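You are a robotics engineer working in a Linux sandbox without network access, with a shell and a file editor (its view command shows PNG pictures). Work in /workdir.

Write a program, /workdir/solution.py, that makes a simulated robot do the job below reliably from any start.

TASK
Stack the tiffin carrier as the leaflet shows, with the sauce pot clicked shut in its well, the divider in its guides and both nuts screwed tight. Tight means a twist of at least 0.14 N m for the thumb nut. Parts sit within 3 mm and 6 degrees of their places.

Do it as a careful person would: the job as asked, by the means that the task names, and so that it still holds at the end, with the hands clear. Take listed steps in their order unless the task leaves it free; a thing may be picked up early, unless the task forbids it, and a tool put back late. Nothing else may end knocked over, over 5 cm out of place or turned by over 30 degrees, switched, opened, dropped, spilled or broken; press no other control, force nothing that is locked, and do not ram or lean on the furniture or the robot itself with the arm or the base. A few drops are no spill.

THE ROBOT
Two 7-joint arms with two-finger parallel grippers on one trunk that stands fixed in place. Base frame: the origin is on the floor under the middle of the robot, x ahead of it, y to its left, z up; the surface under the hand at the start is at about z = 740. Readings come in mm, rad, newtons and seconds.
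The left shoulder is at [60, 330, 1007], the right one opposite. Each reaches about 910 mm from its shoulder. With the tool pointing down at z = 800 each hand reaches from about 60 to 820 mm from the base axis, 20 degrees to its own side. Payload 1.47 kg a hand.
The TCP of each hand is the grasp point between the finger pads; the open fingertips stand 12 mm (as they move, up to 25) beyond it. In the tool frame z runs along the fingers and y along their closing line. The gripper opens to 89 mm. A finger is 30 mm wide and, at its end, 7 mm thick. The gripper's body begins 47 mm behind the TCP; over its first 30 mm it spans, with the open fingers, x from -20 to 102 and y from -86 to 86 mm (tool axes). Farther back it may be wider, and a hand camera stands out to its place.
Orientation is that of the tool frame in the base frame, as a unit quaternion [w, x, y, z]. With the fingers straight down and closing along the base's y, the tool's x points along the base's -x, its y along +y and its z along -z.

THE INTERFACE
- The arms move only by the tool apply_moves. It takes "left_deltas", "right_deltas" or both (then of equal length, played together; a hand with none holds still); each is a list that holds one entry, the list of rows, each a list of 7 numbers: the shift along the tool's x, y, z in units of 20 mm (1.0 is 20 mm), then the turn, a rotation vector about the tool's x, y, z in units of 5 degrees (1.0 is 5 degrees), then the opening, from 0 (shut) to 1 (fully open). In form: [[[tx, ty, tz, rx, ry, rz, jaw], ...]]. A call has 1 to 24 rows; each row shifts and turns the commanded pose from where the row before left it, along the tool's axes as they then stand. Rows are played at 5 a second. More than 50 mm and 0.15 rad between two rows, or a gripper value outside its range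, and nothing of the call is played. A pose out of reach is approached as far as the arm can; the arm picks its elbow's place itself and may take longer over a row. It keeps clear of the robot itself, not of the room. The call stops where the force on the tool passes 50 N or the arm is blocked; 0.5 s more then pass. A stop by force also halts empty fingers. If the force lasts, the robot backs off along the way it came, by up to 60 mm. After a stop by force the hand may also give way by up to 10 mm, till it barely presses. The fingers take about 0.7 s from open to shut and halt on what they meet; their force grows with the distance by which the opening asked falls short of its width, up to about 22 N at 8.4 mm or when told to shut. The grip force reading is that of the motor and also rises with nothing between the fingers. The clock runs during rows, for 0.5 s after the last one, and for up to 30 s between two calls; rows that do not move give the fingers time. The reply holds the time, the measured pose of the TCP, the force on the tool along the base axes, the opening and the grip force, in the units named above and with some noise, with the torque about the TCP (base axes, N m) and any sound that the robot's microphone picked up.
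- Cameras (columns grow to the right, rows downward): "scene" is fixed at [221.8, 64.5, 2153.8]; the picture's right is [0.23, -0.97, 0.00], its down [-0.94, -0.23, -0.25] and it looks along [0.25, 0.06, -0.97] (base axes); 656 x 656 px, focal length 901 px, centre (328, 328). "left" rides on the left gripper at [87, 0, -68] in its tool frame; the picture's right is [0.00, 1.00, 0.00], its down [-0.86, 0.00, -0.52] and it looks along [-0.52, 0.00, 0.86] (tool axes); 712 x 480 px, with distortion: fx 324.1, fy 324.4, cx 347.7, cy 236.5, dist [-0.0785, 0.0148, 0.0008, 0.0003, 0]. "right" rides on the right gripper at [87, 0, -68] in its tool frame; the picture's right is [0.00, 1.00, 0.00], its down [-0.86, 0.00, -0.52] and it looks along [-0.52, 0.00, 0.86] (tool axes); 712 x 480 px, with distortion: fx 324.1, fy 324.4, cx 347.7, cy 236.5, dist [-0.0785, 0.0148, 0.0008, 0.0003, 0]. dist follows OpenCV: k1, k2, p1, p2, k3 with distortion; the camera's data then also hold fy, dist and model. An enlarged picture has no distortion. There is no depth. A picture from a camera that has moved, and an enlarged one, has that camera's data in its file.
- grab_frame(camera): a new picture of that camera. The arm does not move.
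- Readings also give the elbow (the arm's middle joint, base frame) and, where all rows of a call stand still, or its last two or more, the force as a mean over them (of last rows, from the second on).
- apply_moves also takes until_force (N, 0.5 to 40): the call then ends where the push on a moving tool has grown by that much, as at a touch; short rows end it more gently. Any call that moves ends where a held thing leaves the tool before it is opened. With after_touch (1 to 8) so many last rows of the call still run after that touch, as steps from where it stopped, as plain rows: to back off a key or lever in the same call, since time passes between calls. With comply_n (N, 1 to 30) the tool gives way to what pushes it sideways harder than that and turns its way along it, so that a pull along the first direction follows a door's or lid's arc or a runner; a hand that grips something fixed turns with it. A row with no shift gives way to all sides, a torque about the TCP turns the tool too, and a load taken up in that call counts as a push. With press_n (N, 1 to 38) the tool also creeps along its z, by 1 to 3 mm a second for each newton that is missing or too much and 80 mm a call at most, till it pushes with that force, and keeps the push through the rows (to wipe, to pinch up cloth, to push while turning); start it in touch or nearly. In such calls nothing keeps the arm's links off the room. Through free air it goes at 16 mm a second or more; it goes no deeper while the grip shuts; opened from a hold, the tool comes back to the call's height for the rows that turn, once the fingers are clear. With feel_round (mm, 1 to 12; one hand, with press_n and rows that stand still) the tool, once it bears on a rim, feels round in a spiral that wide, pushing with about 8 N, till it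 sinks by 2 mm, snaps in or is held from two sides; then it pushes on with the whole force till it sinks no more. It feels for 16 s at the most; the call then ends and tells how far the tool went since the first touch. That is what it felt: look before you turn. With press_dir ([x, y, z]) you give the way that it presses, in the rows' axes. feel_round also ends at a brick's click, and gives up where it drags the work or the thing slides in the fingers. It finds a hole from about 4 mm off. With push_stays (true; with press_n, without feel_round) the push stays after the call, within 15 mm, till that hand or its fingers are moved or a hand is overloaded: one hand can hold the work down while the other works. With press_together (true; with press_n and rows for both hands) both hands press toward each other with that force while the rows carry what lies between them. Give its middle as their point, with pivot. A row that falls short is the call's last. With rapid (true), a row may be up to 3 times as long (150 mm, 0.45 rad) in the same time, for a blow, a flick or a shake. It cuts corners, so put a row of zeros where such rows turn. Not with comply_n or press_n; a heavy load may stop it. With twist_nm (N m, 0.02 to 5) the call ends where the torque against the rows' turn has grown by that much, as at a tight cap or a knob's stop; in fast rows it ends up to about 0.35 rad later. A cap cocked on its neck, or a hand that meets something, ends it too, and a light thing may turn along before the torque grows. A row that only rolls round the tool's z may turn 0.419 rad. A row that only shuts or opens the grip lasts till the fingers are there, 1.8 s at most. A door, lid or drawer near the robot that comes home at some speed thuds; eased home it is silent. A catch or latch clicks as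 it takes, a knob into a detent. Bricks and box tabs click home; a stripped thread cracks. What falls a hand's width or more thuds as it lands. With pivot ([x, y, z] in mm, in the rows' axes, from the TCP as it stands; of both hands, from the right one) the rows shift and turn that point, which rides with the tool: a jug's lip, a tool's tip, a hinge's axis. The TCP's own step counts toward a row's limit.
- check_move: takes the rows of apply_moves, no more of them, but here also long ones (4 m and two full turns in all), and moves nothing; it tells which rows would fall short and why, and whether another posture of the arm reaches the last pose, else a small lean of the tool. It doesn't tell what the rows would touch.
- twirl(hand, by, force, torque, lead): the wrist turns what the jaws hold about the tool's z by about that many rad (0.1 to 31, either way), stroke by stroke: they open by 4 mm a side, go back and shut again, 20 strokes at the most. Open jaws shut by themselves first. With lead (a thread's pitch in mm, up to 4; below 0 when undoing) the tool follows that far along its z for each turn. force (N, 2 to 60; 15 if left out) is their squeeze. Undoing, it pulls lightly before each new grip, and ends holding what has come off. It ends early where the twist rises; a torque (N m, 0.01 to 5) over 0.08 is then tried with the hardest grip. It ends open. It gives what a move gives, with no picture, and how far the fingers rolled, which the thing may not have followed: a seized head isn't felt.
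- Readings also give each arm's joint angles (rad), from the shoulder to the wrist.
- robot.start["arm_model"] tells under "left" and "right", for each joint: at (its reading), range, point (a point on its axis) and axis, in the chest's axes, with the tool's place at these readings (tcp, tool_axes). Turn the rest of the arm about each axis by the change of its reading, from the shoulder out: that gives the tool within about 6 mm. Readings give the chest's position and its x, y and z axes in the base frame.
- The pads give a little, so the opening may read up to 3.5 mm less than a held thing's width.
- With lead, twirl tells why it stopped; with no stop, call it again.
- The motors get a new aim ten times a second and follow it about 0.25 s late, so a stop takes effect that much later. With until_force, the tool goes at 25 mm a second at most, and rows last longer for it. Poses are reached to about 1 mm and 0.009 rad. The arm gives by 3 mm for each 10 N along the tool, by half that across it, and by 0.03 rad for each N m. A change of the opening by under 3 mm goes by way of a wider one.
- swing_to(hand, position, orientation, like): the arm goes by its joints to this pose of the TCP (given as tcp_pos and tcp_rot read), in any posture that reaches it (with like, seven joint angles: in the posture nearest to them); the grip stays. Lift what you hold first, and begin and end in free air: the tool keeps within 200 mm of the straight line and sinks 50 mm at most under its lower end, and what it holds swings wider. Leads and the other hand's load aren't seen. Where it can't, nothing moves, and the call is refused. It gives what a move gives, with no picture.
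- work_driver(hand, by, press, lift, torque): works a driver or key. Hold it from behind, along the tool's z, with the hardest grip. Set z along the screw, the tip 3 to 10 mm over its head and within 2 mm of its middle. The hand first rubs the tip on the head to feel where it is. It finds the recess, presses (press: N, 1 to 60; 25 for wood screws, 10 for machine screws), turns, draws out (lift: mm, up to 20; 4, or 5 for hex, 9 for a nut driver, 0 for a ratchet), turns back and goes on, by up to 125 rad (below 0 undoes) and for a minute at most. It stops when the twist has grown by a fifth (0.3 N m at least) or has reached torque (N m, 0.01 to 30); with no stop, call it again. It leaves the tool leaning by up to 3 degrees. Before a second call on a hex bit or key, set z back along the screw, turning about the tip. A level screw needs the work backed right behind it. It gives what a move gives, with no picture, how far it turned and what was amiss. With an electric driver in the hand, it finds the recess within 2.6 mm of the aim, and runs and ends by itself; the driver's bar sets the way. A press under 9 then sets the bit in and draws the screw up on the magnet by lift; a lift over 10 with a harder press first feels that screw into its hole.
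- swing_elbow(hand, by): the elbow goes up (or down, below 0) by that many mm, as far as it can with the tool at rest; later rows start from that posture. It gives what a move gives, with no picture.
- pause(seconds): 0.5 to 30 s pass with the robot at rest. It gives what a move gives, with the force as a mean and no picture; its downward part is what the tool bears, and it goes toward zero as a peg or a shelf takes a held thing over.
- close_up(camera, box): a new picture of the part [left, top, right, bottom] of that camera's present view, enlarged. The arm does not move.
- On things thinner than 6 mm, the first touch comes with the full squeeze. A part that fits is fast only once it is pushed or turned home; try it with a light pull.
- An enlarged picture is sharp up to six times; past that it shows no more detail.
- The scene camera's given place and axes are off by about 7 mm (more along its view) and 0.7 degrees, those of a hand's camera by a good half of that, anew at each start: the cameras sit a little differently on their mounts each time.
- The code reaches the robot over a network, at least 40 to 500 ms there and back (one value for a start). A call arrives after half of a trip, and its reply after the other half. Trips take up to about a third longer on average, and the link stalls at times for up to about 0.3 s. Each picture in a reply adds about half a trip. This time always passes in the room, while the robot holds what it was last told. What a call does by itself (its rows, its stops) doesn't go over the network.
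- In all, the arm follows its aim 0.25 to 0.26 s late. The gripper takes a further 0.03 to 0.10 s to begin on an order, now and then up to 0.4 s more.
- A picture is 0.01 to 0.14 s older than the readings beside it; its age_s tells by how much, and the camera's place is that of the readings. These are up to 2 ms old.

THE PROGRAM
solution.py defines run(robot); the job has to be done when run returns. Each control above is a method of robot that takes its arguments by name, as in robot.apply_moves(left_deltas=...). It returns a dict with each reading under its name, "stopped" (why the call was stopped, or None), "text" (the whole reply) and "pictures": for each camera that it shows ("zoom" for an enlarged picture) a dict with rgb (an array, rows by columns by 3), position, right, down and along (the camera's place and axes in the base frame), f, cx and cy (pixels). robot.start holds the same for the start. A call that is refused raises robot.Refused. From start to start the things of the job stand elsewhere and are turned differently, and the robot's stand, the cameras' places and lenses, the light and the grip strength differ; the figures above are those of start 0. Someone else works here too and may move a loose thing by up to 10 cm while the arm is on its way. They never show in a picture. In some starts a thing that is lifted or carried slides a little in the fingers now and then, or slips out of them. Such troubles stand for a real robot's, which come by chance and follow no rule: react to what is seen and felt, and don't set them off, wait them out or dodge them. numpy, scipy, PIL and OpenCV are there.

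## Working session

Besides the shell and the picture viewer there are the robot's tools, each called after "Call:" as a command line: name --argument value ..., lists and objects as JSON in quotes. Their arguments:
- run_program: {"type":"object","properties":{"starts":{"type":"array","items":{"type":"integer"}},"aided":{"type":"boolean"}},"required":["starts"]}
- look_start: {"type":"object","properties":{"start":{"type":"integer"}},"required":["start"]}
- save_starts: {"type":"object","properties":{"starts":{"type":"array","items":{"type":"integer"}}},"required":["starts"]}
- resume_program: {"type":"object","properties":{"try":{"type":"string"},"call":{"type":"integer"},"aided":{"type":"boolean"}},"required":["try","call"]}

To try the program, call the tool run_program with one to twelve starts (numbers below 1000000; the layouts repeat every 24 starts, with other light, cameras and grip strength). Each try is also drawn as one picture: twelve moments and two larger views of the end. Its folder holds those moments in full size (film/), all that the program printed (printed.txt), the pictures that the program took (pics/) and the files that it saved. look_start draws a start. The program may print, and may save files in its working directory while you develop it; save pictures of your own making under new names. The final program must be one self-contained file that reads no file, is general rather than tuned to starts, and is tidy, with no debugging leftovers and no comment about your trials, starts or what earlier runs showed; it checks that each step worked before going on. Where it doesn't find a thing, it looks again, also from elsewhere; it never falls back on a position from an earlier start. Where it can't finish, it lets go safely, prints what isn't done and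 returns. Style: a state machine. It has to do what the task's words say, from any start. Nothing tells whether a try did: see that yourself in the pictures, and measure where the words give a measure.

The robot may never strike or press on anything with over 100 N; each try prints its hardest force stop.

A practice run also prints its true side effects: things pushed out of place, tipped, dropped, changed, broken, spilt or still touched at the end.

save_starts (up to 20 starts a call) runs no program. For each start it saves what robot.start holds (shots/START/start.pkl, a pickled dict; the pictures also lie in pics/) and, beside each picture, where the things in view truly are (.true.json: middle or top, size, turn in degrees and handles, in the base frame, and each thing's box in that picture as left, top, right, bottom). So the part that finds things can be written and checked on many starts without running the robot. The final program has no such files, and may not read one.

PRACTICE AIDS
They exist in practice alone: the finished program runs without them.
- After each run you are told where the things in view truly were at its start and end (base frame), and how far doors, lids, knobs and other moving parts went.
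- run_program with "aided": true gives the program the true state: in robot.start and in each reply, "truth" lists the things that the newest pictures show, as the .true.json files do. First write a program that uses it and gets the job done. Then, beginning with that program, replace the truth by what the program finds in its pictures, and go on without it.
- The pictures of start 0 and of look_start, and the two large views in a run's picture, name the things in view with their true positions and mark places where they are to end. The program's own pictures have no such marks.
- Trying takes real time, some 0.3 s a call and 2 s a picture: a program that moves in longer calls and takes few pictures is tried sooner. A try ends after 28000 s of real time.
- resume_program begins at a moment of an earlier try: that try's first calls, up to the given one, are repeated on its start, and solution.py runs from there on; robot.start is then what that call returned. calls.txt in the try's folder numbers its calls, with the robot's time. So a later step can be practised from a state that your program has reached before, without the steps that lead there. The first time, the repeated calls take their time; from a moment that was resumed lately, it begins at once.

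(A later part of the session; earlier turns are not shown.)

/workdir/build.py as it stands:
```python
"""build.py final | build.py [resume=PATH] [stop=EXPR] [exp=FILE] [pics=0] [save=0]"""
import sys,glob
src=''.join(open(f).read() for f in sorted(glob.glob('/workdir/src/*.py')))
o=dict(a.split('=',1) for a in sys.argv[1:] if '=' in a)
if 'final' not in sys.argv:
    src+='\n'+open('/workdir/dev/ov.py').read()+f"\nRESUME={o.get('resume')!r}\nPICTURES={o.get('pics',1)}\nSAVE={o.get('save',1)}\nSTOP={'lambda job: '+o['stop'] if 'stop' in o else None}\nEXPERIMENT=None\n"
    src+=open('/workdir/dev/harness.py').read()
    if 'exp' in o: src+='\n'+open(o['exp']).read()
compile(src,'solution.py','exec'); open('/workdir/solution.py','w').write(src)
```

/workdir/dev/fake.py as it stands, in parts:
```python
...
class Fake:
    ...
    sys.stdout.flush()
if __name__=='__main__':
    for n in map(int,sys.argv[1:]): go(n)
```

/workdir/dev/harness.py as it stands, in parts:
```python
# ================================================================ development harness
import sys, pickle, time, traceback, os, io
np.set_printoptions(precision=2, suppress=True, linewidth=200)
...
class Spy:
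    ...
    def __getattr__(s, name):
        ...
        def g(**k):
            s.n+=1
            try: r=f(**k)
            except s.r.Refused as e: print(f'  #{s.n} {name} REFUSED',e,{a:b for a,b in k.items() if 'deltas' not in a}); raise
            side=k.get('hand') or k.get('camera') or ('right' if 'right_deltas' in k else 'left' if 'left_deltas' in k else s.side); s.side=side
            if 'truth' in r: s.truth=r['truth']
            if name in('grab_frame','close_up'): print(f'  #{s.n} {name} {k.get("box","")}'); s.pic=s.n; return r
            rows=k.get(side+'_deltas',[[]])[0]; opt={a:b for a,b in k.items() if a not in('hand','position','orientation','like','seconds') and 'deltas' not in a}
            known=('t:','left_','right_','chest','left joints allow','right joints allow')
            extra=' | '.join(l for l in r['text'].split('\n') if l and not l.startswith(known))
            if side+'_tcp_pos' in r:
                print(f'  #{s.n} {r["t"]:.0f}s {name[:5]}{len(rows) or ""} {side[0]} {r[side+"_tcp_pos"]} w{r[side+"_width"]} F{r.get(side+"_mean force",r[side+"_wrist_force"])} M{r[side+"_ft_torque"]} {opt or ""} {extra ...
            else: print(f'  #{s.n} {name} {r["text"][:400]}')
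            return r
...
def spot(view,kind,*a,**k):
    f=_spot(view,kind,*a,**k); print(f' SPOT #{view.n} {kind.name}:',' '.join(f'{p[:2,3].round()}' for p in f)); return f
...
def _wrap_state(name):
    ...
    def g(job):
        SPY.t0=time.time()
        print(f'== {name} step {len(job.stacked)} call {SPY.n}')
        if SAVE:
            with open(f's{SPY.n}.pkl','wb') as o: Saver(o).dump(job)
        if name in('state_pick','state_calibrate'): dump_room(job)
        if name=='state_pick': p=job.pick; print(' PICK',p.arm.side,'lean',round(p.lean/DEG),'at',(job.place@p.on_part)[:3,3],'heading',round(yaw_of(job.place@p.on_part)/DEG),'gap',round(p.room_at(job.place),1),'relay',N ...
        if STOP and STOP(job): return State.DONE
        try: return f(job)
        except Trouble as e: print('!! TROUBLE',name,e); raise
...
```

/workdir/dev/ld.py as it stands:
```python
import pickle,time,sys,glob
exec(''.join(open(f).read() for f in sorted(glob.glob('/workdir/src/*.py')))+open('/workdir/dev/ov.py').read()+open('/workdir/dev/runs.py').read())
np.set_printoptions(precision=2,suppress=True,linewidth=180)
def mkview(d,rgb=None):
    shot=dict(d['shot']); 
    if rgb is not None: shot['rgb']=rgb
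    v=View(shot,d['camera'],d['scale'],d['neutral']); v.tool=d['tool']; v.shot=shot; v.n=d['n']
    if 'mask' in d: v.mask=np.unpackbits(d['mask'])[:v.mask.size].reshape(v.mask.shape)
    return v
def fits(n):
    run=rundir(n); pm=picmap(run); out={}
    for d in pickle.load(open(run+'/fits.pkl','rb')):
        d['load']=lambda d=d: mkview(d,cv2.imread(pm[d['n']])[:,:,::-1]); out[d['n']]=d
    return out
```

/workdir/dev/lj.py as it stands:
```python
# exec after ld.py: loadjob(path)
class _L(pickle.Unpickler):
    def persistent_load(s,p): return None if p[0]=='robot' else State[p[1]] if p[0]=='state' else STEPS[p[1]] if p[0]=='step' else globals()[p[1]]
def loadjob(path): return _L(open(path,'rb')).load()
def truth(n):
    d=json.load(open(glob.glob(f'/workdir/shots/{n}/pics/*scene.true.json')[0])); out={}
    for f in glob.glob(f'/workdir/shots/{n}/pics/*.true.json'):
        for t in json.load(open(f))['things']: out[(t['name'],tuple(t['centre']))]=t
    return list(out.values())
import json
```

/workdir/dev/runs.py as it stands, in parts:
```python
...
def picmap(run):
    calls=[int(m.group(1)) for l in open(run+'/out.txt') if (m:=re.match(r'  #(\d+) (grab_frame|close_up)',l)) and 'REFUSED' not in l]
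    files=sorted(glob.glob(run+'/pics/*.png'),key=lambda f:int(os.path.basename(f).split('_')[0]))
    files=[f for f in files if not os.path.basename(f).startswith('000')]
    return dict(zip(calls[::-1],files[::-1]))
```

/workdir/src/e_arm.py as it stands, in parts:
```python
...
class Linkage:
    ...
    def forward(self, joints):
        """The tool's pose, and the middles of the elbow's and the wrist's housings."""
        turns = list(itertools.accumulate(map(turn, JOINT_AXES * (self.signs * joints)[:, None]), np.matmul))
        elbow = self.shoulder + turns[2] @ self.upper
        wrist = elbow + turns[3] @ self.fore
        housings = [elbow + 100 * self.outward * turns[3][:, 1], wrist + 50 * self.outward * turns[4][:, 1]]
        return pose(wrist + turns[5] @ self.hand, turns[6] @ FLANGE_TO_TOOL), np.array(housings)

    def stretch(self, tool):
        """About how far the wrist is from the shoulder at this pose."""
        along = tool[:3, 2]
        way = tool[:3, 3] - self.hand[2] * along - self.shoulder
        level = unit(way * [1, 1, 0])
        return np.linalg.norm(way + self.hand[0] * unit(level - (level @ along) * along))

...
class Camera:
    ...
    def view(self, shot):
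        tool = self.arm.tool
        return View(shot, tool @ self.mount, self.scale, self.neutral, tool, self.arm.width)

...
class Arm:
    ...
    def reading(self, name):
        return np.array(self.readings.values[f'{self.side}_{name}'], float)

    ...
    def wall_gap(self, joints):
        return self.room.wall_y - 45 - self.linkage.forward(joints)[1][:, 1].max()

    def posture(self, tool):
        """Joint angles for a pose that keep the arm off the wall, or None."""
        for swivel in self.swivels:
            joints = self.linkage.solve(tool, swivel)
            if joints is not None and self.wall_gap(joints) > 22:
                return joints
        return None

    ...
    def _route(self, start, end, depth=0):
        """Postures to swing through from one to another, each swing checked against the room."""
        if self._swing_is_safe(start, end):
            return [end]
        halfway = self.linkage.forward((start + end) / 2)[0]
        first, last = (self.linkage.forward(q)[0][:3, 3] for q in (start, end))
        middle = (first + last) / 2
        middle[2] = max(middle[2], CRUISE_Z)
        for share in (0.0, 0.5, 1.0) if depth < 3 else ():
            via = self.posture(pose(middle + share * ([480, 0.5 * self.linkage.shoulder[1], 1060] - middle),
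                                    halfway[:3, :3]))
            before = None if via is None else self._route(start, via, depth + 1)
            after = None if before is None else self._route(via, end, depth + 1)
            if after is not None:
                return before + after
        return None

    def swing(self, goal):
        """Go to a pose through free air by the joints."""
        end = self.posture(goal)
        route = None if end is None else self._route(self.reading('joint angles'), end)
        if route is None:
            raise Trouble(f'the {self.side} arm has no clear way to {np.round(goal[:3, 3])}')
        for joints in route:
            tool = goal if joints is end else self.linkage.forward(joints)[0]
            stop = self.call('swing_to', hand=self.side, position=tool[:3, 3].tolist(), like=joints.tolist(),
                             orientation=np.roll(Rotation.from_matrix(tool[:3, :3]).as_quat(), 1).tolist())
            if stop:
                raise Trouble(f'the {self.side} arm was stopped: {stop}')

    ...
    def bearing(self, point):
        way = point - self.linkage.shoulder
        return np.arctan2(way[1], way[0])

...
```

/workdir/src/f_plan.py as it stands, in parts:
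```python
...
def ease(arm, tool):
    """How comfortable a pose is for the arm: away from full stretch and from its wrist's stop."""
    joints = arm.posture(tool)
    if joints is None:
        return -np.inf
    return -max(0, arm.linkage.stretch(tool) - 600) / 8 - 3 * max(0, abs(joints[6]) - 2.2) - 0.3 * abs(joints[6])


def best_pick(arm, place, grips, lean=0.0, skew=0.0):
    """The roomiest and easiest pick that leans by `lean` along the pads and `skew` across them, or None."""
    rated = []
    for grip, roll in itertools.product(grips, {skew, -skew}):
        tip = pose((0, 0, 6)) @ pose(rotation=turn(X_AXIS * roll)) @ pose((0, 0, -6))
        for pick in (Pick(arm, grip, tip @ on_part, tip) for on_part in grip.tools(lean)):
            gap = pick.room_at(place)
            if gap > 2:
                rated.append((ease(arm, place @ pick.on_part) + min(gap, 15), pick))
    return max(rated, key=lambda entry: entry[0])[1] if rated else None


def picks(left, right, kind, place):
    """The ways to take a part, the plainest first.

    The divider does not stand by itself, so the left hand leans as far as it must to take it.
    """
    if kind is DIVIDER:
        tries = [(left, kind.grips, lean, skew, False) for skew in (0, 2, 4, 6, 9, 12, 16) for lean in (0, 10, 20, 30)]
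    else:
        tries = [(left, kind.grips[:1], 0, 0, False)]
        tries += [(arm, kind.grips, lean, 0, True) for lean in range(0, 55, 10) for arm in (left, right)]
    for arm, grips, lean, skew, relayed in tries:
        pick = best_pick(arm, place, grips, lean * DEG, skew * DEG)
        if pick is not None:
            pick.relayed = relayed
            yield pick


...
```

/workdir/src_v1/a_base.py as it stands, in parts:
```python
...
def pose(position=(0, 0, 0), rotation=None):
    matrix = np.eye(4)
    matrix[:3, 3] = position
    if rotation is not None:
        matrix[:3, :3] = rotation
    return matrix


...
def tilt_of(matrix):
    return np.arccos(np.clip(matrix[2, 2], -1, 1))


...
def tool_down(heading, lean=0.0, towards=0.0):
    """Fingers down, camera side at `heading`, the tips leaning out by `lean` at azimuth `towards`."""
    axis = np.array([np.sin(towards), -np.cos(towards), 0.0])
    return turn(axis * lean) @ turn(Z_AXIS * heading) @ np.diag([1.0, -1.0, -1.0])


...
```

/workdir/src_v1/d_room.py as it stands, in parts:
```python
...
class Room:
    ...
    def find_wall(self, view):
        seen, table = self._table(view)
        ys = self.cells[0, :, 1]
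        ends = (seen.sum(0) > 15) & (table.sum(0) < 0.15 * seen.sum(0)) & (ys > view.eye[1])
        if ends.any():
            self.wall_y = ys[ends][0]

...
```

```bash
cd /workdir; python3 - <<'E'
def sub(f,a,b):
    s=open(f).read(); assert s.count(a)>=1,(f,a); open(f,'w').write(s.replace(a,b,1))
A='/workdir/src/e_arm.py'
sub(A,'''            return [end]
        halfway =''','''            return [end]
        if start[1] * end[1] < 0 and abs(start[0] - end[0]) > 1.5 and depth == 0:
            # The shoulder changes between its mirror postures while the upper arm stands upright.
            total, roll = end[0] + end[2], (start[6] + end[6]) / 2
            vias = [np.array([first, 0, total - first, 1.8, 0, np.pi - 1.8, roll]) for first in (start[0], end[0])]
            if all(map(self._swing_is_safe, [start, *vias], [*vias, end])):
                return [*vias, end]
        halfway =''')
E
cat > dev/t1.py <<'E'
exec(open('/workdir/dev/fake.py').read().replace("__name__=='__main__'","0"))
for n in range(24):
    R=Fake(n); job=R.job=Job(R); job.room.find_wall(job.left.camera.view(job.left.camera.shot))
    a=job.left; q=a.reading('joint angles'); place=[330,260,1060]; G=pose(place, tool_down(a.bearing(np.array(place)) - 100 * DEG)); e=a.posture(G)
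    r=a._route(q,e); print(n,job.room.wall_y,q,e,None if r is None else [a.linkage.forward(x)[0][:3,3].round() for x in r], None if r is None else [round(a.wall_gap(x)) for x in r])
print(a.linkage.low,a.linkage.high,a.linkage.signs)
E
python3 dev/t1.py
```

```text
0 492.0 [-1.06 -0.54  0.77  2.2   0.37  1.36  2.69] [ 2.77  0.78 -2.72  2.36  0.29  1.52 -2.08] [array([ 539.,  309., 1051.]), array([ 539.,  309., 1051.]), array([ 330.,  260., 1060.])] [19, 19, 104]
1 492.0 [-0.71 -0.56  0.48  2.27  0.26  1.39  2.8 ] [ 2.77  0.78 -2.72  2.35  0.29  1.52 -2.08] [array([ 539.,  309., 1051.]), array([ 539.,  309., 1051.]), array([ 330.,  260., 1060.])] [19, 19, 104]
2 500.0 [-0.49 -0.12  0.35  1.97  0.04  1.28  2.99] [ 2.77  0.78 -2.72  2.36  0.29  1.52 -2.08] [array([ 539.,  309., 1051.]), array([ 539.,  309., 1051.]), array([ 330.,  260., 1060.])] [27, 27, 112]
3 496.0 [ 0.39 -0.45 -0.1   2.16 -0.04  1.43 -2.83] [ 2.77  0.78 -2.72  2.36  0.29  1.52 -2.08] [array([ 539.,  309., 1051.]), array([ 539.,  309., 1051.]), array([ 330.,  260., 1060.])] [23, 23, 108]
4 600.0 [-1.15 -0.64  0.62  2.21  0.36  1.48  2.48] [ 2.77  0.78 -2.72  2.36  0.29  1.52 -2.08] [array([ 539.,  309., 1051.]), array([ 539.,  309., 1051.]), array([ 330.,  260., 1060.])] [127, 127, 212]
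5 492.0 [-1.01 -0.61  0.81  2.26  0.44  1.36  2.75] [ 2.77  0.78 -2.72  2.36  0.29  1.52 -2.08] [array([ 539.,  309., 1051.]), array([ 539.,  309., 1051.]), array([ 330.,  260., 1060.])] [19, 19, 104]
6 492.0 [-0.42 -0.23  0.22  2.17  0.05  1.19  2.92] [ 2.77  0.78 -2.72  2.36  0.29  1.52 -2.08] [array([ 539.,  309., 1051.]), array([ 539.,  309., 1051.]), array([ 330.,  260., 1060.])] [19, 19, 104]
7 544.0 [-0.97 -0.42  0.7   2.16  0.28  1.32  2.76] [ 2.77  0.78 -2.72  2.36  0.29  1.52 -2.08] [array([ 539.,  309., 1051.]), array([ 539.,  309., 1051.]), array([ 330.,  260., 1060.])] [71, 71, 156]
8 488.0 [ 0.83 -0.19 -0.71  2.05 -0.13  1.24 -2.97] [ 2.77  0.78 -2.72  2.36  0.29  1.52 -2.08] [array([ 539.,  309., 1051.]), array([ 539.,  309., 1051.]), array([ 330.,  260., 1060.])] [15, 15, 100]
9 500.0 [ 0.43 -0.28 -0.26  2.15 -0.07  1.26 -2.95] [ 2.77  0.78 -2.72  2.36  0.29  1.52 -2.08] [array([ 539.,  309., 1051.]), array([ 539.,  309., 1051.]), array([ 330.,  260., 1060.])] [27, 27, 112]
10 492.0 [ 0.4  -0.24 -0.3   2.1  -0.07  1.28 -3.01] [ 2.77  0.78 -2.72  2.36  0.29  1.52 -2.08] [array([ 539.,  309., 1051.]), array([ 539.,  309., 1051.]), array([ 330.,  260., 1060.])] [19, 19, 104]
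11 500.0 [ 0.46 -0.4  -0.12  2.09 -0.05  1.45 -2.79] [ 2.77  0.78 -2.72  2.36  0.29  1.52 -2.08] [array([ 539.,  309., 1051.]), array([ 539.,  309., 1051.]), array([ 330.,  260., 1060.])] [27, 27, 112]
12 492.0 [ 0.37 -0.47 -0.1   2.17 -0.04  1.45 -2.86] [ 2.77  0.78 -2.72  2.36  0.29  1.52 -2.08] [array([ 539.,  309., 1051.]), array([ 539.,  309., 1051.]), array([ 330.,  260., 1060.])] [19, 19, 104]
13 604.0 [-1.27 -0.35  0.83  2.02  0.26  1.37  2.62] [ 2.77  0.78 -2.72  2.36  0.29  1.52 -2.08] [array([ 539.,  309., 1051.]), array([ 539.,  309., 1051.]), array([ 330.,  260., 1060.])] [131, 131, 216]
14 500.0 [ 0.64 -0.24 -0.44  2.19 -0.11  1.18 -2.88] [ 2.77  0.78 -2.72  2.36  0.29  1.52 -2.08] [array([ 539.,  309., 1051.]), array([ 539.,  309., 1051.]), array([ 330.,  260., 1060.])] [27, 27, 112]
15 500.0 [-0.78 -0.6   0.46  2.2   0.26  1.5   2.73] [ 2.77  0.78 -2.72  2.36  0.29  1.52 -2.08] [array([ 539.,  309., 1051.]), array([ 539.,  309., 1051.]), array([ 330.,  260., 1060.])] [27, 27, 112]
16 504.0 [ 0.39 -0.45 -0.1   2.22 -0.04  1.37 -2.83] [ 2.77  0.78 -2.72  2.36  0.29  1.52 -2.08] [array([ 539.,  309., 1051.]), array([ 539.,  309., 1051.]), array([ 330.,  260., 1060.])] [31, 31, 116]
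17 496.0 [ 0.34 -0.48 -0.08  2.14 -0.04  1.48 -2.87] [ 2.77  0.78 -2.72  2.36  0.29  1.52 -2.08] [array([ 539.,  309., 1051.]), array([ 539.,  309., 1051.]), array([ 330.,  260., 1060.])] [24, 24, 108]
18 496.0 [-0.99 -0.58  0.84  2.23  0.43  1.34  2.8 ] [ 2.77  0.78 -2.72  2.36  0.29  1.52 -2.08] [array([ 539.,  309., 1051.]), array([ 539.,  309., 1051.]), array([ 330.,  260., 1060.])] [23, 23, 108]
19 596.0 [-1.2  -0.64  0.79  2.05  0.43  1.58  2.63] [ 2.77  0.78 -2.72  2.36  0.29  1.52 -2.08] [array([ 539.,  309., 1051.]), array([ 539.,  309., 1051.]), array([ 330.,  260., 1060.])] [123, 123, 208]
20 496.0 [-0.87 -0.81  0.68  2.22  0.47  1.6   2.8 ] [ 2.77  0.78 -2.72  2.36  0.29  1.52 -2.08] [array([ 539.,  309., 1051.]), array([ 539.,  309., 1051.]), array([ 330.,  260., 1060.])] [23, 23, 108]
21 496.0 [-0.99 -0.48  0.78  2.25  0.35  1.26  2.77] [ 2.77  0.78 -2.72  2.36  0.29  1.52 -2.08] [array([ 539.,  309., 1051.]), array([ 539.,  309., 1051.]), array([ 330.,  260., 1060.])] [23, 23, 108]
22 492.0 [-1.05 -0.36  0.89  2.1   0.29  1.29  2.87] [ 2.77  0.78 -2.72  2.36  0.29  1.52 -2.08] [array([ 539.,  309., 1051.]), array([ 539.,  309., 1051.]), array([ 330.,  260., 1060.])] [19, 19, 104]
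23 496.0 [ 0.31 -0.52 -0.08  2.21 -0.04  1.45 -2.9 ] [ 2.77  0.78 -2.72  2.36  0.29  1.52 -2.08] [array([ 539.,  309., 1051.]), array([ 539.,  309., 1051.]), array([ 330.,  260., 1060.])] [23, 23, 108]
[-3.05 -2.02 -3.05 -0.05 -3.05 -1.66 -3.05] [3.05 2.06 3.05 3.16 3.05 3.11 3.05] [-1.  1. -1.  1. -1.  1. -1.]
```

```bash
cd /workdir; export OMP_NUM_THREADS=1 OPENBLAS_NUM_THREADS=1; (timeout 570 python3 dev/fake.py $(seq 0 2 23) > /tmp/fa.txt &  timeout 570 python3 dev/fake.py $(seq 1 2 23) > /tmp/fb.txt; wait); cat /tmp/fa.txt /tmp/fb.txt | grep -v "Not done"
```

```text
0 done 10 t855 calls 440 pics 132 cpu 31 sauce pot:l20Rg9 lid:r0Rg31 handle:r10Rg27
2 done 10 t814 calls 417 pics 127 cpu 28 divider:l10g33 handle:r20Rg53 nut:r50Rg6
       unreachable row SET_DOWN handle [ 822. -165.  943.] stretch 641
       unreachable row SET_DOWN handle [ 800. -170. 1018.] stretch 641
4 done 10 t789 calls 411 pics 127 cpu 28 handle:r10Rg25 nut:l20Rg14
6 done 10 t806 calls 416 pics 127 cpu 24 lid:r10Rg49 handle:r20Rg50
8 done 10 t810 calls 416 pics 127 cpu 24 divider:l10g7 lid:r0Rg43 handle:r30Rg81
10 done 10 t776 calls 397 pics 123 cpu 24 divider:l10s2g10 handle:r30Rg43
       FIND_PART: the left arm has no clear way to [ 343.  274. 1025.]
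       unreachable row ALIGN divider [768. 172. 863.] stretch 640
       unreachable row ALIGN divider [764. 173. 888.] stretch 640
       unreachable row ALIGN divider [758. 174. 913.] stretch 639
       unreachable row ALIGN divider [752. 175. 938.] stretch 640
12 done 10 t810 calls 415 pics 127 cpu 25 divider:l12s12g19 lid:r0Rg42 handle:r50Rg63
14 done 10 t794 calls 412 pics 127 cpu 28 divider:l10g33 lid:r0Rg43 handle:r10Rg73
       unreachable row SET_DOWN handle [ 775. -191.  967.] stretch 641
       unreachable row SET_DOWN handle [ 768. -192.  992.] stretch 641
16 done 10 t806 calls 415 pics 127 cpu 23 divider:l30s2g17 lid:r0Rg25 handle:r10Rg27
18 done 10 t727 calls 382 pics 121 cpu 23 handle:r20Rg73
       unreachable row PICK divider [756. 171. 821.] stretch 641
       unreachable row PICK divider [756. 171. 816.] stretch 640
       unreachable row PICK divider [756. 171. 811.] stretch 640
       unreachable row ALIGN divider [754. 171. 836.] stretch 640
20 done 10 t803 calls 413 pics 126 cpu 17 divider:l21s6g2 lid:r20Rg48 handle:r0Rg24
       unreachable row PICK divider [761. 140. 814.] stretch 639
       unreachable row ALIGN divider [761. 140. 839.] stretch 640
       unreachable row ALIGN divider [758. 141. 864.] stretch 639
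       unreachable row ALIGN divider [754. 142. 889.] stretch 639
22 done 10 t782 calls 409 pics 127 cpu 20 handle:r0Rg21 nut:l10Rg4
1 done 10 t794 calls 412 pics 127 cpu 28 divider:l10g6 lid:l20Rg41 handle:r10Rg39 nut:l0g8
3 done 10 t818 calls 417 pics 127 cpu 30 lid:r0Rg67 handle:r30Rg25
5 done 10 t878 calls 446 pics 133 cpu 33 divider:l30s4g18 lid:r0Rg25 handle:r50Rg22 nut:l10Rg8
       unreachable row PICK lid [723. -59. 809.] stretch 642
       unreachable row PICK lid [723. -59. 804.] stretch 642
       unreachable row PICK lid [723. -59. 799.] stretch 641
       unreachable row PICK lid [723. -59. 794.] stretch 641
7 done 10 t793 calls 410 pics 126 cpu 24 stopper:l10Rg25 divider:l30g7 handle:r20Rg27
9 done 10 t880 calls 446 pics 133 cpu 23 stopper:r0Rg36 lid:r10Rg35 handle:r30Rg91
       unreachable row ALIGN divider [758. 207. 861.] stretch 641
       unreachable row ALIGN divider [748. 208. 911.] stretch 641
       unreachable row ALIGN divider [ 709.  215. 1025.] stretch 640
11 done 10 t846 calls 438 pics 133 cpu 24 stopper:l20Rg6 divider:l0g2 lid:r0Rg41 handle:r30Rg44 nut:l0g6
13 done 10 t801 calls 414 pics 127 cpu 26 handle:r10Rg75 nut:l20Rg30
15 done 10 t754 calls 388 pics 121 cpu 22 divider:l20g22 handle:r0Rg18 nut:l0g2
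17 done 10 t860 calls 441 pics 133 cpu 18 stopper:l10Rg18 divider:l6s6g26 lid:r10Rg32 handle:r0Rg67
19 done 10 t847 calls 438 pics 133 cpu 18 lid:l10Rg46 handle:r20Rg29 nut:l20Rg5
21 done 10 t848 calls 439 pics 133 cpu 25 divider:l2s2g30 lid:r10Rg53 handle:r0Rg91 nut:l30Rg4
23 done 10 t810 calls 415 pics 127 cpu 15 divider:l10g5 lid:r0Rg43 handle:r0Rg98
       unreachable row PICK lid [717. -44. 809.] stretch 642
       unreachable row PICK lid [717. -44. 804.] stretch 642
       unreachable row PICK lid [717. -44. 799.] stretch 642
       unreachable row PICK lid [717. -44. 794.] stretch 641
```

```bash
cd /workdir; python3 - <<'E'
def sub(f,a,b):
    s=open(f).read(); assert s.count(a)>=1,(f,a); open(f,'w').write(s.replace(a,b,1))
P='/workdir/src/f_plan.py'
sub(P,'''def best_pick(arm, place, grips, lean=0.0, skew=0.0):
    """The roomiest and easiest pick that leans by `lean` along the pads and `skew` across them, or None."""''',
'''def best_pick(arm, place, grips, lean=0.0, skew=0.0, spare=5.0):
    """The roomiest and easiest pick that leans by `lean` along the pads and `skew` across them, or None.

    It leaves `spare` mm round the hand and of the arm's reach.
    """''')
sub(P,"            if gap > 2:\n                rated.append((ease(arm, place @","            if gap > spare and arm.linkage.stretch(place @ pick.on_part) < LONGEST_REACH - spare:\n                rated.append((ease(arm, place @")
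sub(P,'''    for arm, grips, lean, skew, relayed in tries:
        pick = best_pick(arm, place, grips, lean * DEG, skew * DEG)''','''    for spare, (arm, grips, lean, skew, relayed) in itertools.product((4.0, 0.0), tries):
        pick = best_pick(arm, place, grips, lean * DEG, skew * DEG, spare)''')
H='/workdir/dev/harness.py'
sub(H,"'lean',round(p.lean/DEG)","'lean',round(np.arccos(-p.on_part[2,2])/DEG),'skew',round(tilt_of(p.tip)/DEG)")
sub(H,"None if job.relay_to is None else job.relay_to[:2,3])","job.spot[:2,3] if p.relayed else None)")
sub(H,"print(f'== {name} step {len(job.stacked)} call {SPY.n}')","print(f'== {name} step {len(job.stacked)} call {SPY.n} real {time.time()-T0:.0f}')")
sub(H,"FITS=[]","FITS=[]; T0=time.time()")
sub(H,"""extra=' | '.join(l for l in r['text'].split('\\n') if l and not l.startswith(known))""","""extra=' | '.join(l for l in r['text'].split('\\n') if l and not l.startswith(known))
            extra=re.sub(r' \\((left|right) hand\\)','',extra); extra=re.sub(r'the force on the tool changed by as much as was asked[^|]*','TOUCH ',extra)""")
sub(H,"import sys, pickle,","import re, sys, pickle,")
E
cat > dev/log.sh <<'E'
#!/bin/bash
# log.sh RUN[:START] [FROM [TO]] : compact log
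r=${1%%:*}; s=${1#*:}; [ "$s" = "$1" ] && s='*'
f=$(ls -d /workdir/runs/$(printf %03d $r)_start$s | head -1)/out.txt
awk -v a=${2:-0} -v b=${3:-99999} '{ if (match($0,/^  #[0-9]+/)) n=substr($0,4,RLENGTH-3)+0; if (n>=a && n<=b) print }' $f | grep -v -E "grab_frame|close_up" | cut -c1-${W:-230}
E
cat dev/runs.py; python3 build.py
```

```text
import glob,re,os
def rundir(n): return glob.glob(f'/workdir/runs/{int(n):03d}_*')[0]
def picmap(run):
    calls=[int(m.group(1)) for l in open(run+'/out.txt') if (m:=re.match(r'  #(\d+) (grab_frame|close_up)',l)) and 'REFUSED' not in l]
    files=sorted(glob.glob(run+'/pics/*.png'),key=lambda f:int(os.path.basename(f).split('_')[0]))
    files=[f for f in files if not os.path.basename(f).startswith('000')]
    return dict(zip(calls[::-1],files[::-1]))
```

Call:
run_program --starts '[0,2,5,12,15,11]'

```text
start 0: the program ran to its end; ended at 422 s after 311 calls; force stops 0; side effects: none; picture: runs/012_start0/film.png
truly, at the start (base frame, mm): tiffin frame middle [605.0, 175.0, 832.0], turned -86.0 degrees; green tiffin tin middle [427.0, 404.0, 762.0], turned -100.0 degrees; yellow tiffin tin middle [774.0, 336.0, 762.0], turned -87.0 degrees; pink tiffin tin middle [547.0, -111.0, 762.0], turned -106.0 degrees; divider middle [715.0, 97.0, 761.0], turned -91.0 degrees; sauce pot middle [785.0, 88.0, 752.0], turned -12.0 degrees; tiffin lid middle [715.0, -46.0, 752.0], turned -97.0 degrees; tiffin handle middle [766.0, -169.0, 761.0], turned 16.0 degrees; sauce pot stopper middle [471.0, 110.0, 747.0], turned 154.0 degrees; thumb nut middle [534.0, 293.0, 748.0], turned -172.0 degrees; thumb nut middle [596.0, 349.0, 748.0], turned -76.0 degrees; pink hood middle [560.0, -255.0, 763.0], turned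 -90.0 degrees; teal hood middle [645.0, -255.0, 763.0], turned -90.0 degrees; divider holder middle [715.0, 97.0, 748.0], turned -91.0 degrees; pink collar middle [560.0, -340.0, 749.0], turned -90.0 degrees; yellow hood middle [730.0, -255.0, 763.0], turned -90.0 degrees
truly, at the end (base frame, mm): tiffin frame middle [605.0, 175.0, 832.0], turned -86.0 degrees; green tiffin tin middle [328.0, 388.0, 762.0], turned -101.0 degrees; yellow tiffin tin middle [774.0, 336.0, 762.0], turned -87.0 degrees; pink tiffin tin middle [547.0, -111.0, 762.0], turned -106.0 degrees; divider middle [715.0, 97.0, 761.0], turned -91.0 degrees; sauce pot middle [785.0, 88.0, 752.0], turned -12.0 degrees; tiffin lid middle [715.0, -46.0, 752.0], turned -97.0 degrees; tiffin handle middle [766.0, -169.0, 761.0], turned 16.0 degrees; sauce pot stopper middle [471.0, 110.0, 747.0], turned 154.0 degrees; thumb nut middle [534.0, 293.0, 748.0], turned -172.0 degrees; thumb nut middle [596.0, 349.0, 748.0], turned -76.0 degrees; pink baby bottle middle [560.0, -425.0, 796.0], turned -90.0 degrees; pink collar middle [560.0, -340.0, 749.0], turned -90.0 degrees
!! TROUBLE state_pick the green tin is no longer where it was
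!! TROUBLE state_find_part the green tin is nowhere to be seen
!! TROUBLE state_find_part the green tin is nowhere to be seen
!! TROUBLE state_find_part the green tin is nowhere to be seen
!! TROUBLE state_find_part the green tin is nowhere to be seen
!! TROUBLE state_find_part the green tin is nowhere to be seen
Not done: the green tin
Not done: the sauce pot
Not done: the stopper
Not done: the yellow tin
Not done: the divider
Not done: the pink tin
Not done: the lid
Not done: the handle
Not done: the nut
Not done: the nut

start 2: the program ran to its end; ended at 254 s after 208 calls; force stops 0; side effects: none; picture: runs/012_start2/film.png
truly, at the start (base frame, mm): tiffin frame middle [613.0, 161.0, 832.0], turned -72.0 degrees; green tiffin tin middle [528.0, 369.0, 762.0], turned -70.0 degrees; yellow tiffin tin middle [756.0, 397.0, 762.0], turned -177.0 degrees; pink tiffin tin middle [377.0, -21.0, 762.0], turned -74.0 degrees; divider middle [761.0, 140.0, 761.0], turned -66.0 degrees; sauce pot middle [745.0, 232.0, 752.0], turned -141.0 degrees; tiffin lid middle [622.0, -44.0, 752.0], turned -99.0 degrees; tiffin handle middle [836.0, -162.0, 761.0], turned -179.0 degrees; sauce pot stopper middle [426.0, 127.0, 747.0], turned 91.0 degrees; thumb nut middle [830.0, 21.0, 748.0], turned 138.0 degrees; thumb nut middle [444.0, 217.0, 748.0], turned -17.0 degrees; pink hood middle [560.0, -255.0, 763.0], turned -90.0 degrees; teal hood middle [645.0, -255.0, 763.0], turned -90.0 degrees; pink collar middle [560.0, -340.0, 749.0], turned -90.0 degrees; divider holder middle [761.0, 140.0, 748.0], turned -66.0 degrees; yellow hood middle [730.0, -255.0, 763.0], turned -90.0 degrees
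truly, at the end (base frame, mm): tiffin frame middle [613.0, 161.0, 832.0], turned -72.0 degrees; green tiffin tin middle [528.0, 369.0, 762.0], turned -70.0 degrees; yellow tiffin tin middle [756.0, 397.0, 762.0], turned -177.0 degrees; pink tiffin tin middle [377.0, -21.0, 762.0], turned -74.0 degrees; divider middle [761.0, 140.0, 761.0], turned -66.0 degrees; sauce pot middle [745.0, 232.0, 752.0], turned -141.0 degrees; tiffin lid middle [622.0, -44.0, 752.0], turned -99.0 degrees; tiffin handle middle [836.0, -162.0, 761.0], turned -179.0 degrees; sauce pot stopper middle [426.0, 127.0, 747.0], turned 91.0 degrees; thumb nut middle [830.0, 21.0, 748.0], turned 138.0 degrees; thumb nut middle [444.0, 217.0, 748.0], turned -17.0 degrees; pink baby bottle middle [560.0, -425.0, 796.0], turned -90.0 degrees; pink collar middle [560.0, -340.0, 749.0], turned -90.0 degrees
!! TROUBLE state_calibrate the green tin is nowhere to be seen
!! TROUBLE state_calibrate the green tin is nowhere to be seen
!! TROUBLE state_calibrate the green tin is nowhere to be seen
!! TROUBLE state_calibrate the green tin is nowhere to be seen
!! TROUBLE state_calibrate the green tin is nowhere to be seen
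!! TROUBLE state_calibrate the green tin is nowhere to be seen
Not done: the green tin
Not done: the sauce pot
Not done: the stopper
Not done: the yellow tin
Not done: the divider
Not done: the pink tin
Not done: the lid
Not done: the handle
Not done: the nut
Not done: the nut

start 5: the program ran to its end; ended at 68 s after 35 calls; force stops 0; side effects: none; picture: runs/012_start5/film.png
truly, at the start (base frame, mm): tiffin frame middle [630.0, 140.0, 832.0], turned -90.0 degrees; green tiffin tin middle [396.0, 334.0, 762.0], turned 125.0 degrees; yellow tiffin tin middle [705.0, 358.0, 762.0], turned -44.0 degrees; pink tiffin tin middle [545.0, -56.0, 762.0], turned 89.0 degrees; divider middle [790.0, 133.0, 761.0], turned -120.0 degrees; sauce pot middle [531.0, 205.0, 752.0], turned 24.0 degrees; tiffin lid middle [723.0, -59.0, 752.0], turned -11.0 degrees; tiffin handle middle [894.0, -119.0, 761.0], turned 82.0 degrees; sauce pot stopper middle [484.0, 90.0, 747.0], turned 130.0 degrees; thumb nut middle [722.0, 44.0, 748.0], turned -124.0 degrees; thumb nut middle [763.0, 224.0, 748.0], turned -172.0 degrees; pink baby bottle middle [560.0, -425.0, 796.0], turned -90.0 degrees; teal baby bottle middle [645.0, -425.0, 796.0], turned -90.0 degrees; bottle caddy middle [640.0, -575.0, 756.0], turned -90.0 degrees; blue powder pot middle [560.0, -730.0, 761.0], turned -90.0 degrees; pink collar middle [560.0, -340.0, 749.0], turned -90.0 degrees
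truly, at the end (base frame, mm): tiffin frame middle [630.0, 140.0, 832.0], turned -90.0 degrees; green tiffin tin middle [396.0, 334.0, 762.0], turned 125.0 degrees; yellow tiffin tin middle [705.0, 358.0, 762.0], turned -44.0 degrees; pink tiffin tin middle [545.0, -56.0, 762.0], turned 89.0 degrees; divider middle [790.0, 133.0, 761.0], turned -120.0 degrees; sauce pot middle [531.0, 205.0, 752.0], turned 24.0 degrees; tiffin lid middle [723.0, -59.0, 752.0], turned -11.0 degrees; tiffin handle middle [894.0, -119.0, 761.0], turned 82.0 degrees; sauce pot stopper middle [484.0, 90.0, 747.0], turned 130.0 degrees; thumb nut middle [722.0, 44.0, 748.0], turned -124.0 degrees; thumb nut middle [763.0, 224.0, 748.0], turned -172.0 degrees; pink baby bottle middle [560.0, -425.0, 796.0], turned -90.0 degrees; pink collar middle [560.0, -340.0, 749.0], turned -90.0 degrees
e_calibrate the left arm has no clear way to [ 359.  334. 1025.]
!! TROUBLE state_calibrate the left arm has no clear way to [ 359.  334. 1025.]
!! TROUBLE state_calibrate the left arm has no clear way to [ 359.  334. 1025.]
!! TROUBLE state_calibrate the left arm has no clear way to [ 359.  334. 1025.]
!! TROUBLE state_calibrate the left arm has no clear way to [ 359.  334. 1025.]
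Not done: the green tin
Not done: the sauce pot
Not done: the stopper
Not done: the yellow tin
Not done: the divider
Not done: the pink tin
Not done: the lid
Not done: the handle
Not done: the nut
Not done: the nut

start 12: the program ran to its end; ended at 888 s after 590 calls; force stops 0; side effects: tiffin handle is still touched; picture: runs/012_start12/film.png
truly, at the start (base frame, mm): tiffin frame middle [618.0, 121.0, 832.0], turned -78.0 degrees; green tiffin tin middle [433.0, 347.0, 762.0], turned -78.0 degrees; yellow tiffin tin middle [742.0, 377.0, 762.0], turned 75.0 degrees; pink tiffin tin middle [569.0, -74.0, 762.0], turned -86.0 degrees; divider middle [797.0, 128.0, 761.0], turned -107.0 degrees; sauce pot middle [614.0, 426.0, 752.0], turned 24.0 degrees; tiffin lid middle [713.0, -52.0, 752.0], turned -79.0 degrees; tiffin handle middle [877.0, -172.0, 761.0], turned -38.0 degrees; sauce pot stopper middle [480.0, 101.0, 747.0], turned 35.0 degrees; thumb nut middle [419.0, 110.0, 748.0], turned -68.0 degrees; thumb nut middle [501.0, 213.0, 748.0], turned -68.0 degrees; pink hood middle [560.0, -255.0, 763.0], turned -90.0 degrees; teal hood middle [645.0, -255.0, 763.0], turned -90.0 degrees; pink collar middle [560.0, -340.0, 749.0], turned -90.0 degrees; pink baby bottle middle [560.0, -425.0, 796.0], turned -90.0 degrees; teal collar middle [645.0, -340.0, 749.0], turned -90.0 degrees
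truly, at the end (base frame, mm): tiffin frame middle [618.0, 121.0, 832.0], turned -78.0 degrees; green tiffin tin middle [619.0, 122.0, 770.0], turned 102.0 degrees; yellow tiffin tin middle [618.0, 123.0, 811.0], turned -79.0 degrees; pink tiffin tin middle [619.0, 120.0, 853.0], turned -79.0 degrees; tiffin lid middle [618.0, 124.0, 885.0], turned -67.0 degrees; tiffin handle middle [267.0, -488.0, 1040.0], turned -26.0 degrees; thumb nut middle [419.0, 110.0, 748.0], turned -68.0 degrees; thumb nut middle [501.0, 213.0, 748.0], turned -68.0 degrees; pink baby bottle middle [560.0, -425.0, 796.0], turned -90.0 degrees; pink collar middle [560.0, -340.0, 749.0], turned -90.0 degrees
!! TROUBLE state_pick the fingers closed to 70.9 mm on the handle
!! TROUBLE state_pick the fingers closed to 70.9 mm on the handle
!! TROUBLE state_pick the fingers closed to 70.8 mm on the handle
!! TROUBLE state_pick the fingers closed to 70.8 mm on the handle
!! TROUBLE state_pick the fingers closed to 70.8 mm on the handle
!! TROUBLE state_pick the fingers closed to 71.0 mm on the handle
Not done: the handle
Not done: the nut
Not done: the nut

start 15: the program ran to its end; ended at 397 s after 266 calls; force stops 0; side effects: sauce stopper is still touched; picture: runs/012_start15/film.png
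truly, at the start (base frame, mm): tiffin frame middle [628.0, 163.0, 832.0], turned -91.0 degrees; green tiffin tin middle [570.0, 350.0, 762.0], turned -90.0 degrees; yellow tiffin tin middle [758.0, 357.0, 762.0], turned -94.0 degrees; pink tiffin tin middle [434.0, 2.0, 762.0], turned 146.0 degrees; divider middle [784.0, 160.0, 761.0], turned -77.0 degrees; sauce pot middle [436.0, 288.0, 752.0], turned -167.0 degrees; tiffin lid middle [681.0, -16.0, 752.0], turned -12.0 degrees; tiffin handle middle [723.0, -176.0, 761.0], turned -16.0 degrees; sauce pot stopper middle [437.0, 210.0, 747.0], turned 147.0 degrees; thumb nut middle [517.0, 217.0, 748.0], turned -74.0 degrees; thumb nut middle [656.0, 283.0, 748.0], turned -173.0 degrees; pink hood middle [560.0, -255.0, 763.0], turned -90.0 degrees; teal hood middle [645.0, -255.0, 763.0], turned -90.0 degrees; pink collar middle [560.0, -340.0, 749.0], turned -90.0 degrees; yellow hood middle [730.0, -255.0, 763.0], turned -90.0 degrees
truly, at the end (base frame, mm): tiffin frame middle [627.0, 163.0, 832.0], turned -91.0 degrees; green tiffin tin middle [626.0, 161.0, 770.0], turned -91.0 degrees; yellow tiffin tin middle [758.0, 357.0, 762.0], turned -94.0 degrees; pink tiffin tin middle [434.0, 2.0, 762.0], turned 146.0 degrees; divider middle [784.0, 160.0, 761.0], turned -77.0 degrees; sauce pot middle [440.0, 219.0, 752.0], turned 161.0 degrees; tiffin lid middle [681.0, -16.0, 752.0], turned -12.0 degrees; tiffin handle middle [723.0, -176.0, 761.0], turned -16.0 degrees; sauce pot stopper middle [440.0, 219.0, 767.0], turned 138.0 degrees; thumb nut middle [517.0, 217.0, 748.0], turned -74.0 degrees; thumb nut middle [656.0, 283.0, 748.0], turned -173.0 degrees; divider holder middle [784.0, 160.0,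 748.0], turned -77.0 degrees; pink baby bottle middle [560.0, -425.0, 796.0], turned -90.0 degrees; pink collar middle [560.0, -340.0, 749.0], turned -90.0 degrees
e stopper did not go down to its seat
!! TROUBLE state_set_down something stands where the stopper is to be set down
!! TROUBLE state_set_down something stands where the stopper is to be set down
!! TROUBLE state_set_down something stands where the stopper is to be set down
!! TROUBLE state_set_down something stands where the stopper is to be set down
!! TROUBLE state_set_down something stands where the stopper is to be set down
Not done: the stopper
Not done: the yellow tin
Not done: the divider
Not done: the pink tin
Not done: the lid
Not done: the handle
Not done: the nut
Not done: the nut

start 11: the program ran to its end; ended at 353 s after 256 calls; force stops 0; side effects: sauce stopper is still touched; picture: runs/012_start11/film.png
truly, at the start (base frame, mm): tiffin frame middle [652.0, 140.0, 832.0], turned -85.0 degrees; green tiffin tin middle [487.0, 355.0, 762.0], turned 176.0 degrees; yellow tiffin tin middle [730.0, 324.0, 762.0], turned 177.0 degrees; pink tiffin tin middle [493.0, -120.0, 762.0], turned -160.0 degrees; divider middle [755.0, 191.0, 761.0], turned -89.0 degrees; sauce pot middle [501.0, 170.0, 752.0], turned 36.0 degrees; tiffin lid middle [683.0, -58.0, 752.0], turned -158.0 degrees; tiffin handle middle [854.0, -163.0, 761.0], turned -163.0 degrees; sauce pot stopper middle [819.0, 146.0, 747.0], turned 158.0 degrees; thumb nut middle [575.0, 19.0, 748.0], turned -120.0 degrees; thumb nut middle [548.0, 106.0, 748.0], turned -14.0 degrees; pink hood middle [560.0, -255.0, 763.0], turned -90.0 degrees; teal hood middle [645.0, -255.0, 763.0], turned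 -90.0 degrees; pink collar middle [560.0, -340.0, 749.0], turned -90.0 degrees; yellow hood middle [730.0, -255.0, 763.0], turned -90.0 degrees; pink baby bottle middle [560.0, -425.0, 796.0], turned -90.0 degrees
truly, at the end (base frame, mm): tiffin frame middle [652.0, 140.0, 832.0], turned -85.0 degrees; green tiffin tin middle [652.0, 140.0, 770.0], turned 95.0 degrees; yellow tiffin tin middle [730.0, 324.0, 762.0], turned 177.0 degrees; pink tiffin tin middle [493.0, -120.0, 762.0], turned -160.0 degrees; divider middle [755.0, 191.0, 761.0], turned -89.0 degrees; sauce pot middle [600.0, 282.0, 753.0], turned 36.0 degrees; tiffin lid middle [683.0, -58.0, 752.0], turned -158.0 degrees; tiffin handle middle [854.0, -163.0, 761.0], turned -163.0 degrees; sauce pot stopper middle [601.0, 282.0, 767.0], turned 157.0 degrees; thumb nut middle [575.0, 19.0, 748.0], turned -120.0 degrees; thumb nut middle [548.0, 106.0, 748.0], turned -14.0 degrees; divider holder middle [755.0, 191.0, 748.0], turned -89.0 degrees; leaflet middle [964.0, 137.0, 873.0], turned -91.0 degrees; pink collar middle [560.0, -340.0, 749.0], turned -90.0 degrees
e stopper did not go down to its seat
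!! TROUBLE state_set_down something stands where the stopper is to be set down
!! TROUBLE state_set_down something stands where the stopper is to be set down
!! TROUBLE state_set_down something stands where the stopper is to be set down
!! TROUBLE state_set_down something stands where the stopper is to be set down
!! TROUBLE state_set_down something stands where the stopper is to be set down
Not done: the stopper
Not done: the yellow tin
Not done: the divider
Not done: the pink tin
Not done: the lid
Not done: the handle
Not done: the nut
Not done: the nut
```

```bash
cd /workdir; cat > dev/runs.py <<'E'
import glob,re,os
def rundir(n):
    r,_,s=str(n).partition(':'); return glob.glob(f'/workdir/runs/{int(r):03d}_start{s or "*"}')[0]
def picmap(run):
    calls=[int(m.group(1)) for l in open(run+'/out.txt') if (m:=re.match(r'  #(\d+) (grab_frame|close_up)',l)) and 'REFUSED' not in l]
    files=sorted(glob.glob(run+'/pics/*.png'),key=lambda f:int(os.path.basename(f).split('_')[0]))
    files=[f for f in files if not os.path.basename(f).startswith('000')]
    return dict(zip(calls[::-1],files[::-1]))
E
dev/log.sh 12:12 85 400 | grep -E "^(entry|slide|seated| PICK|!!)|heard|FIT (state_|take_hold)" | cut -c1-175; grep "real" runs/012_start12/out.txt | tail -1
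```

```text
 PICK left lean 0 skew 0 at [485.7  358.36 788.95] heading 103 gap 24.9 relay None
 FIT take_hold tin_edges #106 at [430.98 344.03 740.  ] yaw 104.2 tilt 0.0 moved [-2.08 -2.22  0.  ] [0.   0.   1.45] agree 1.00
 FIT state_align posts #113 at [618.25 121.17 740.  ] yaw 101.9 tilt 0.0 moved [0.05 0.02 0.  ] [ 0.    0.   -0.16] agree 0.89
entry False -5.121287457856397 133.3787125421436
slide False 8.695099279275155
seated at True -0.3654224523352241 snaps 0
 FIT state_check tin_edges #129 at [618.79 121.63 747.79] yaw -78.2 tilt 0.4 moved [ 0.54  0.46 -0.21] [ 0.16 -0.35 -0.1 ] agree 0.82
 PICK left lean 0 skew 0 at [614.61 426.19 774.49] heading -45 gap 8.4 relay None
 FIT take_hold pot_edges #150 at [613.4  427.14 740.  ] yaw 90.0 tilt 0.0 moved [-0.17  0.63  0.  ] [0. 0. 0.] agree 0.99
 FIT state_align tin_edges #157 at [619.06 121.36 747.79] yaw -77.7 tilt 0.4 moved [ 0.27 -0.28  0.  ] [0.   0.   0.51] agree 0.81
entry False -5.406178595452275 1.5938214045477253
seated at True 0.09382140454772525 snaps 0
 FIT state_check pot_edges #171 at [619.03 122.9  751.67] yaw 117.3 tilt 0.5 moved [-0.03  1.55 -0.33] [-0.52 -0.18 -0.  ] agree 0.89
 PICK left lean 0 skew 0 at [480.07 100.75 771.79] heading 0 gap 24.1 relay None
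 FIT take_hold stopper_edges #188 at [479.72 101.   740.  ] yaw 90.0 tilt 0.0 moved [-0.31 -0.19  0.  ] [0. 0. 0.] agree 0.93
 FIT state_align pot_edges #195 at [619.62 123.12 751.67] yaw 117.3 tilt 0.5 moved [0.59 0.22 0.  ] [0. 0. 0.] agree 0.95
entry False -4.20032437154764 2.09967562845236
  #202 317s apply10 l [620.0, 122.6, 801.9] w35.8 F[-0.1, 1.2, 0.7] M[0.02, -0.03, 0.0] {'until_force': 12.0} heard: snap | stopped in row 10: TOUCH 
seated at True -0.0005582989192589594 snaps 1
 FIT state_check stopper_edges #209 at [618.84 122.53 770.77] yaw 72.3 tilt 2.3 moved [-0.78 -0.58  0.07] [ 2.27 -0.18 -0.  ] agree 0.99
 PICK left lean 0 skew 0 at [689.26 362.05 788.95] heading 106 gap 22.3 relay None
 FIT take_hold tin_edges #226 at [741.41 376.24 740.  ] yaw 75.2 tilt 0.0 moved [-0.3  -0.46  0.  ] [ 0.    0.   -0.48] agree 0.90
 FIT state_align posts #233 at [618.03 121.48 740.  ] yaw 102.1 tilt 0.0 moved [-0.22  0.31  0.  ] [0.   0.   0.18] agree 0.92
entry False -4.360553532503445 92.13944646749655
slide False 7.939446467496623
seated at True -1.600069903511212 snaps 0
 FIT state_check tin_edges #248 at [618.08 120.86 788.58] yaw -78.3 tilt 0.3 moved [ 0.05 -0.62 -1.42] [ 0.26 -0.1  -0.42] agree 0.92
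 PICK left lean 12 skew 12 at [790.08 130.49 785.06] heading 73 gap 26.4 relay None
 FIT take_hold divider_edges #275 at [797.92 126.69 744.13] yaw 73.6 tilt 12.0 moved [-0.08 -0.46  0.  ] [ 0.   -0.07  0.31] agree 0.83
 FIT state_align tin_edges #282 at [617.86 121.32 788.58] yaw -78.4 tilt 0.3 moved [-0.22  0.46  0.  ] [-0.   -0.   -0.04] agree 0.90
entry False -4.340824901165206 31.659175098834794
slide False 7.864476890330025
seated at True -2.2293781423092014 snaps 0
 FIT state_check divider_edges #297 at [619.28 121.52 792.73] yaw 11.5 tilt 2.0 moved [ 1.42  0.2  -1.27] [ 0.17 -1.98 -0.08] agree 0.88
 PICK left lean 0 skew 0 at [514.83 -78.75 788.95] heading -85 gap 57.9 relay None
 FIT take_hold tin_edges #314 at [569.19 -72.87 740.  ] yaw 94.9 tilt 0.0 moved [0.21 0.72 0.  ] [0.   0.   0.27] agree 0.96
 FIT state_align posts #321 at [618.38 120.95 740.  ] yaw 102.1 tilt 0.0 moved [ 0.35 -0.53  0.  ] [0.   0.   0.02] agree 0.88
entry False -5.386173852956745 49.113826147043255
slide False 7.140700036013641
seated at True 0.18727189583955806 snaps 0
 FIT state_check tin_edges #336 at [621.86 121.91 827.46] yaw 101.7 tilt 0.4 moved [ 3.47  0.96 -4.54] [-0.1   0.43 -0.44] agree 0.60
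 PICK right lean 0 skew 0 at [713.24 -52.8  773.69] heading 30 gap 42.0 relay [580. -60.]
 FIT take_hold lid_edges #360 at [712.89 -51.13 740.  ] yaw 90.0 tilt 0.0 moved [-0.26  0.83  0.  ] [0. 0. 0.] agree 0.86
 PICK left lean 0 skew 0 at [581.8  -60.79 773.69] heading -15 gap 35.7 relay None
 FIT take_hold lid_edges #388 at [581.15 -62.17 740.  ] yaw 180.0 tilt 0.0 moved [-0.11 -1.6   0.  ] [0. 0. 0.] agree 0.86
 FIT state_align tin_edges #395 at [618.74 123.36 827.46] yaw 102.9 tilt 0.4 moved [-3.11  1.45  0.  ] [-0.01 -0.    1.26] agree 0.55
== state_finish step 7 call 587 real 1529
```

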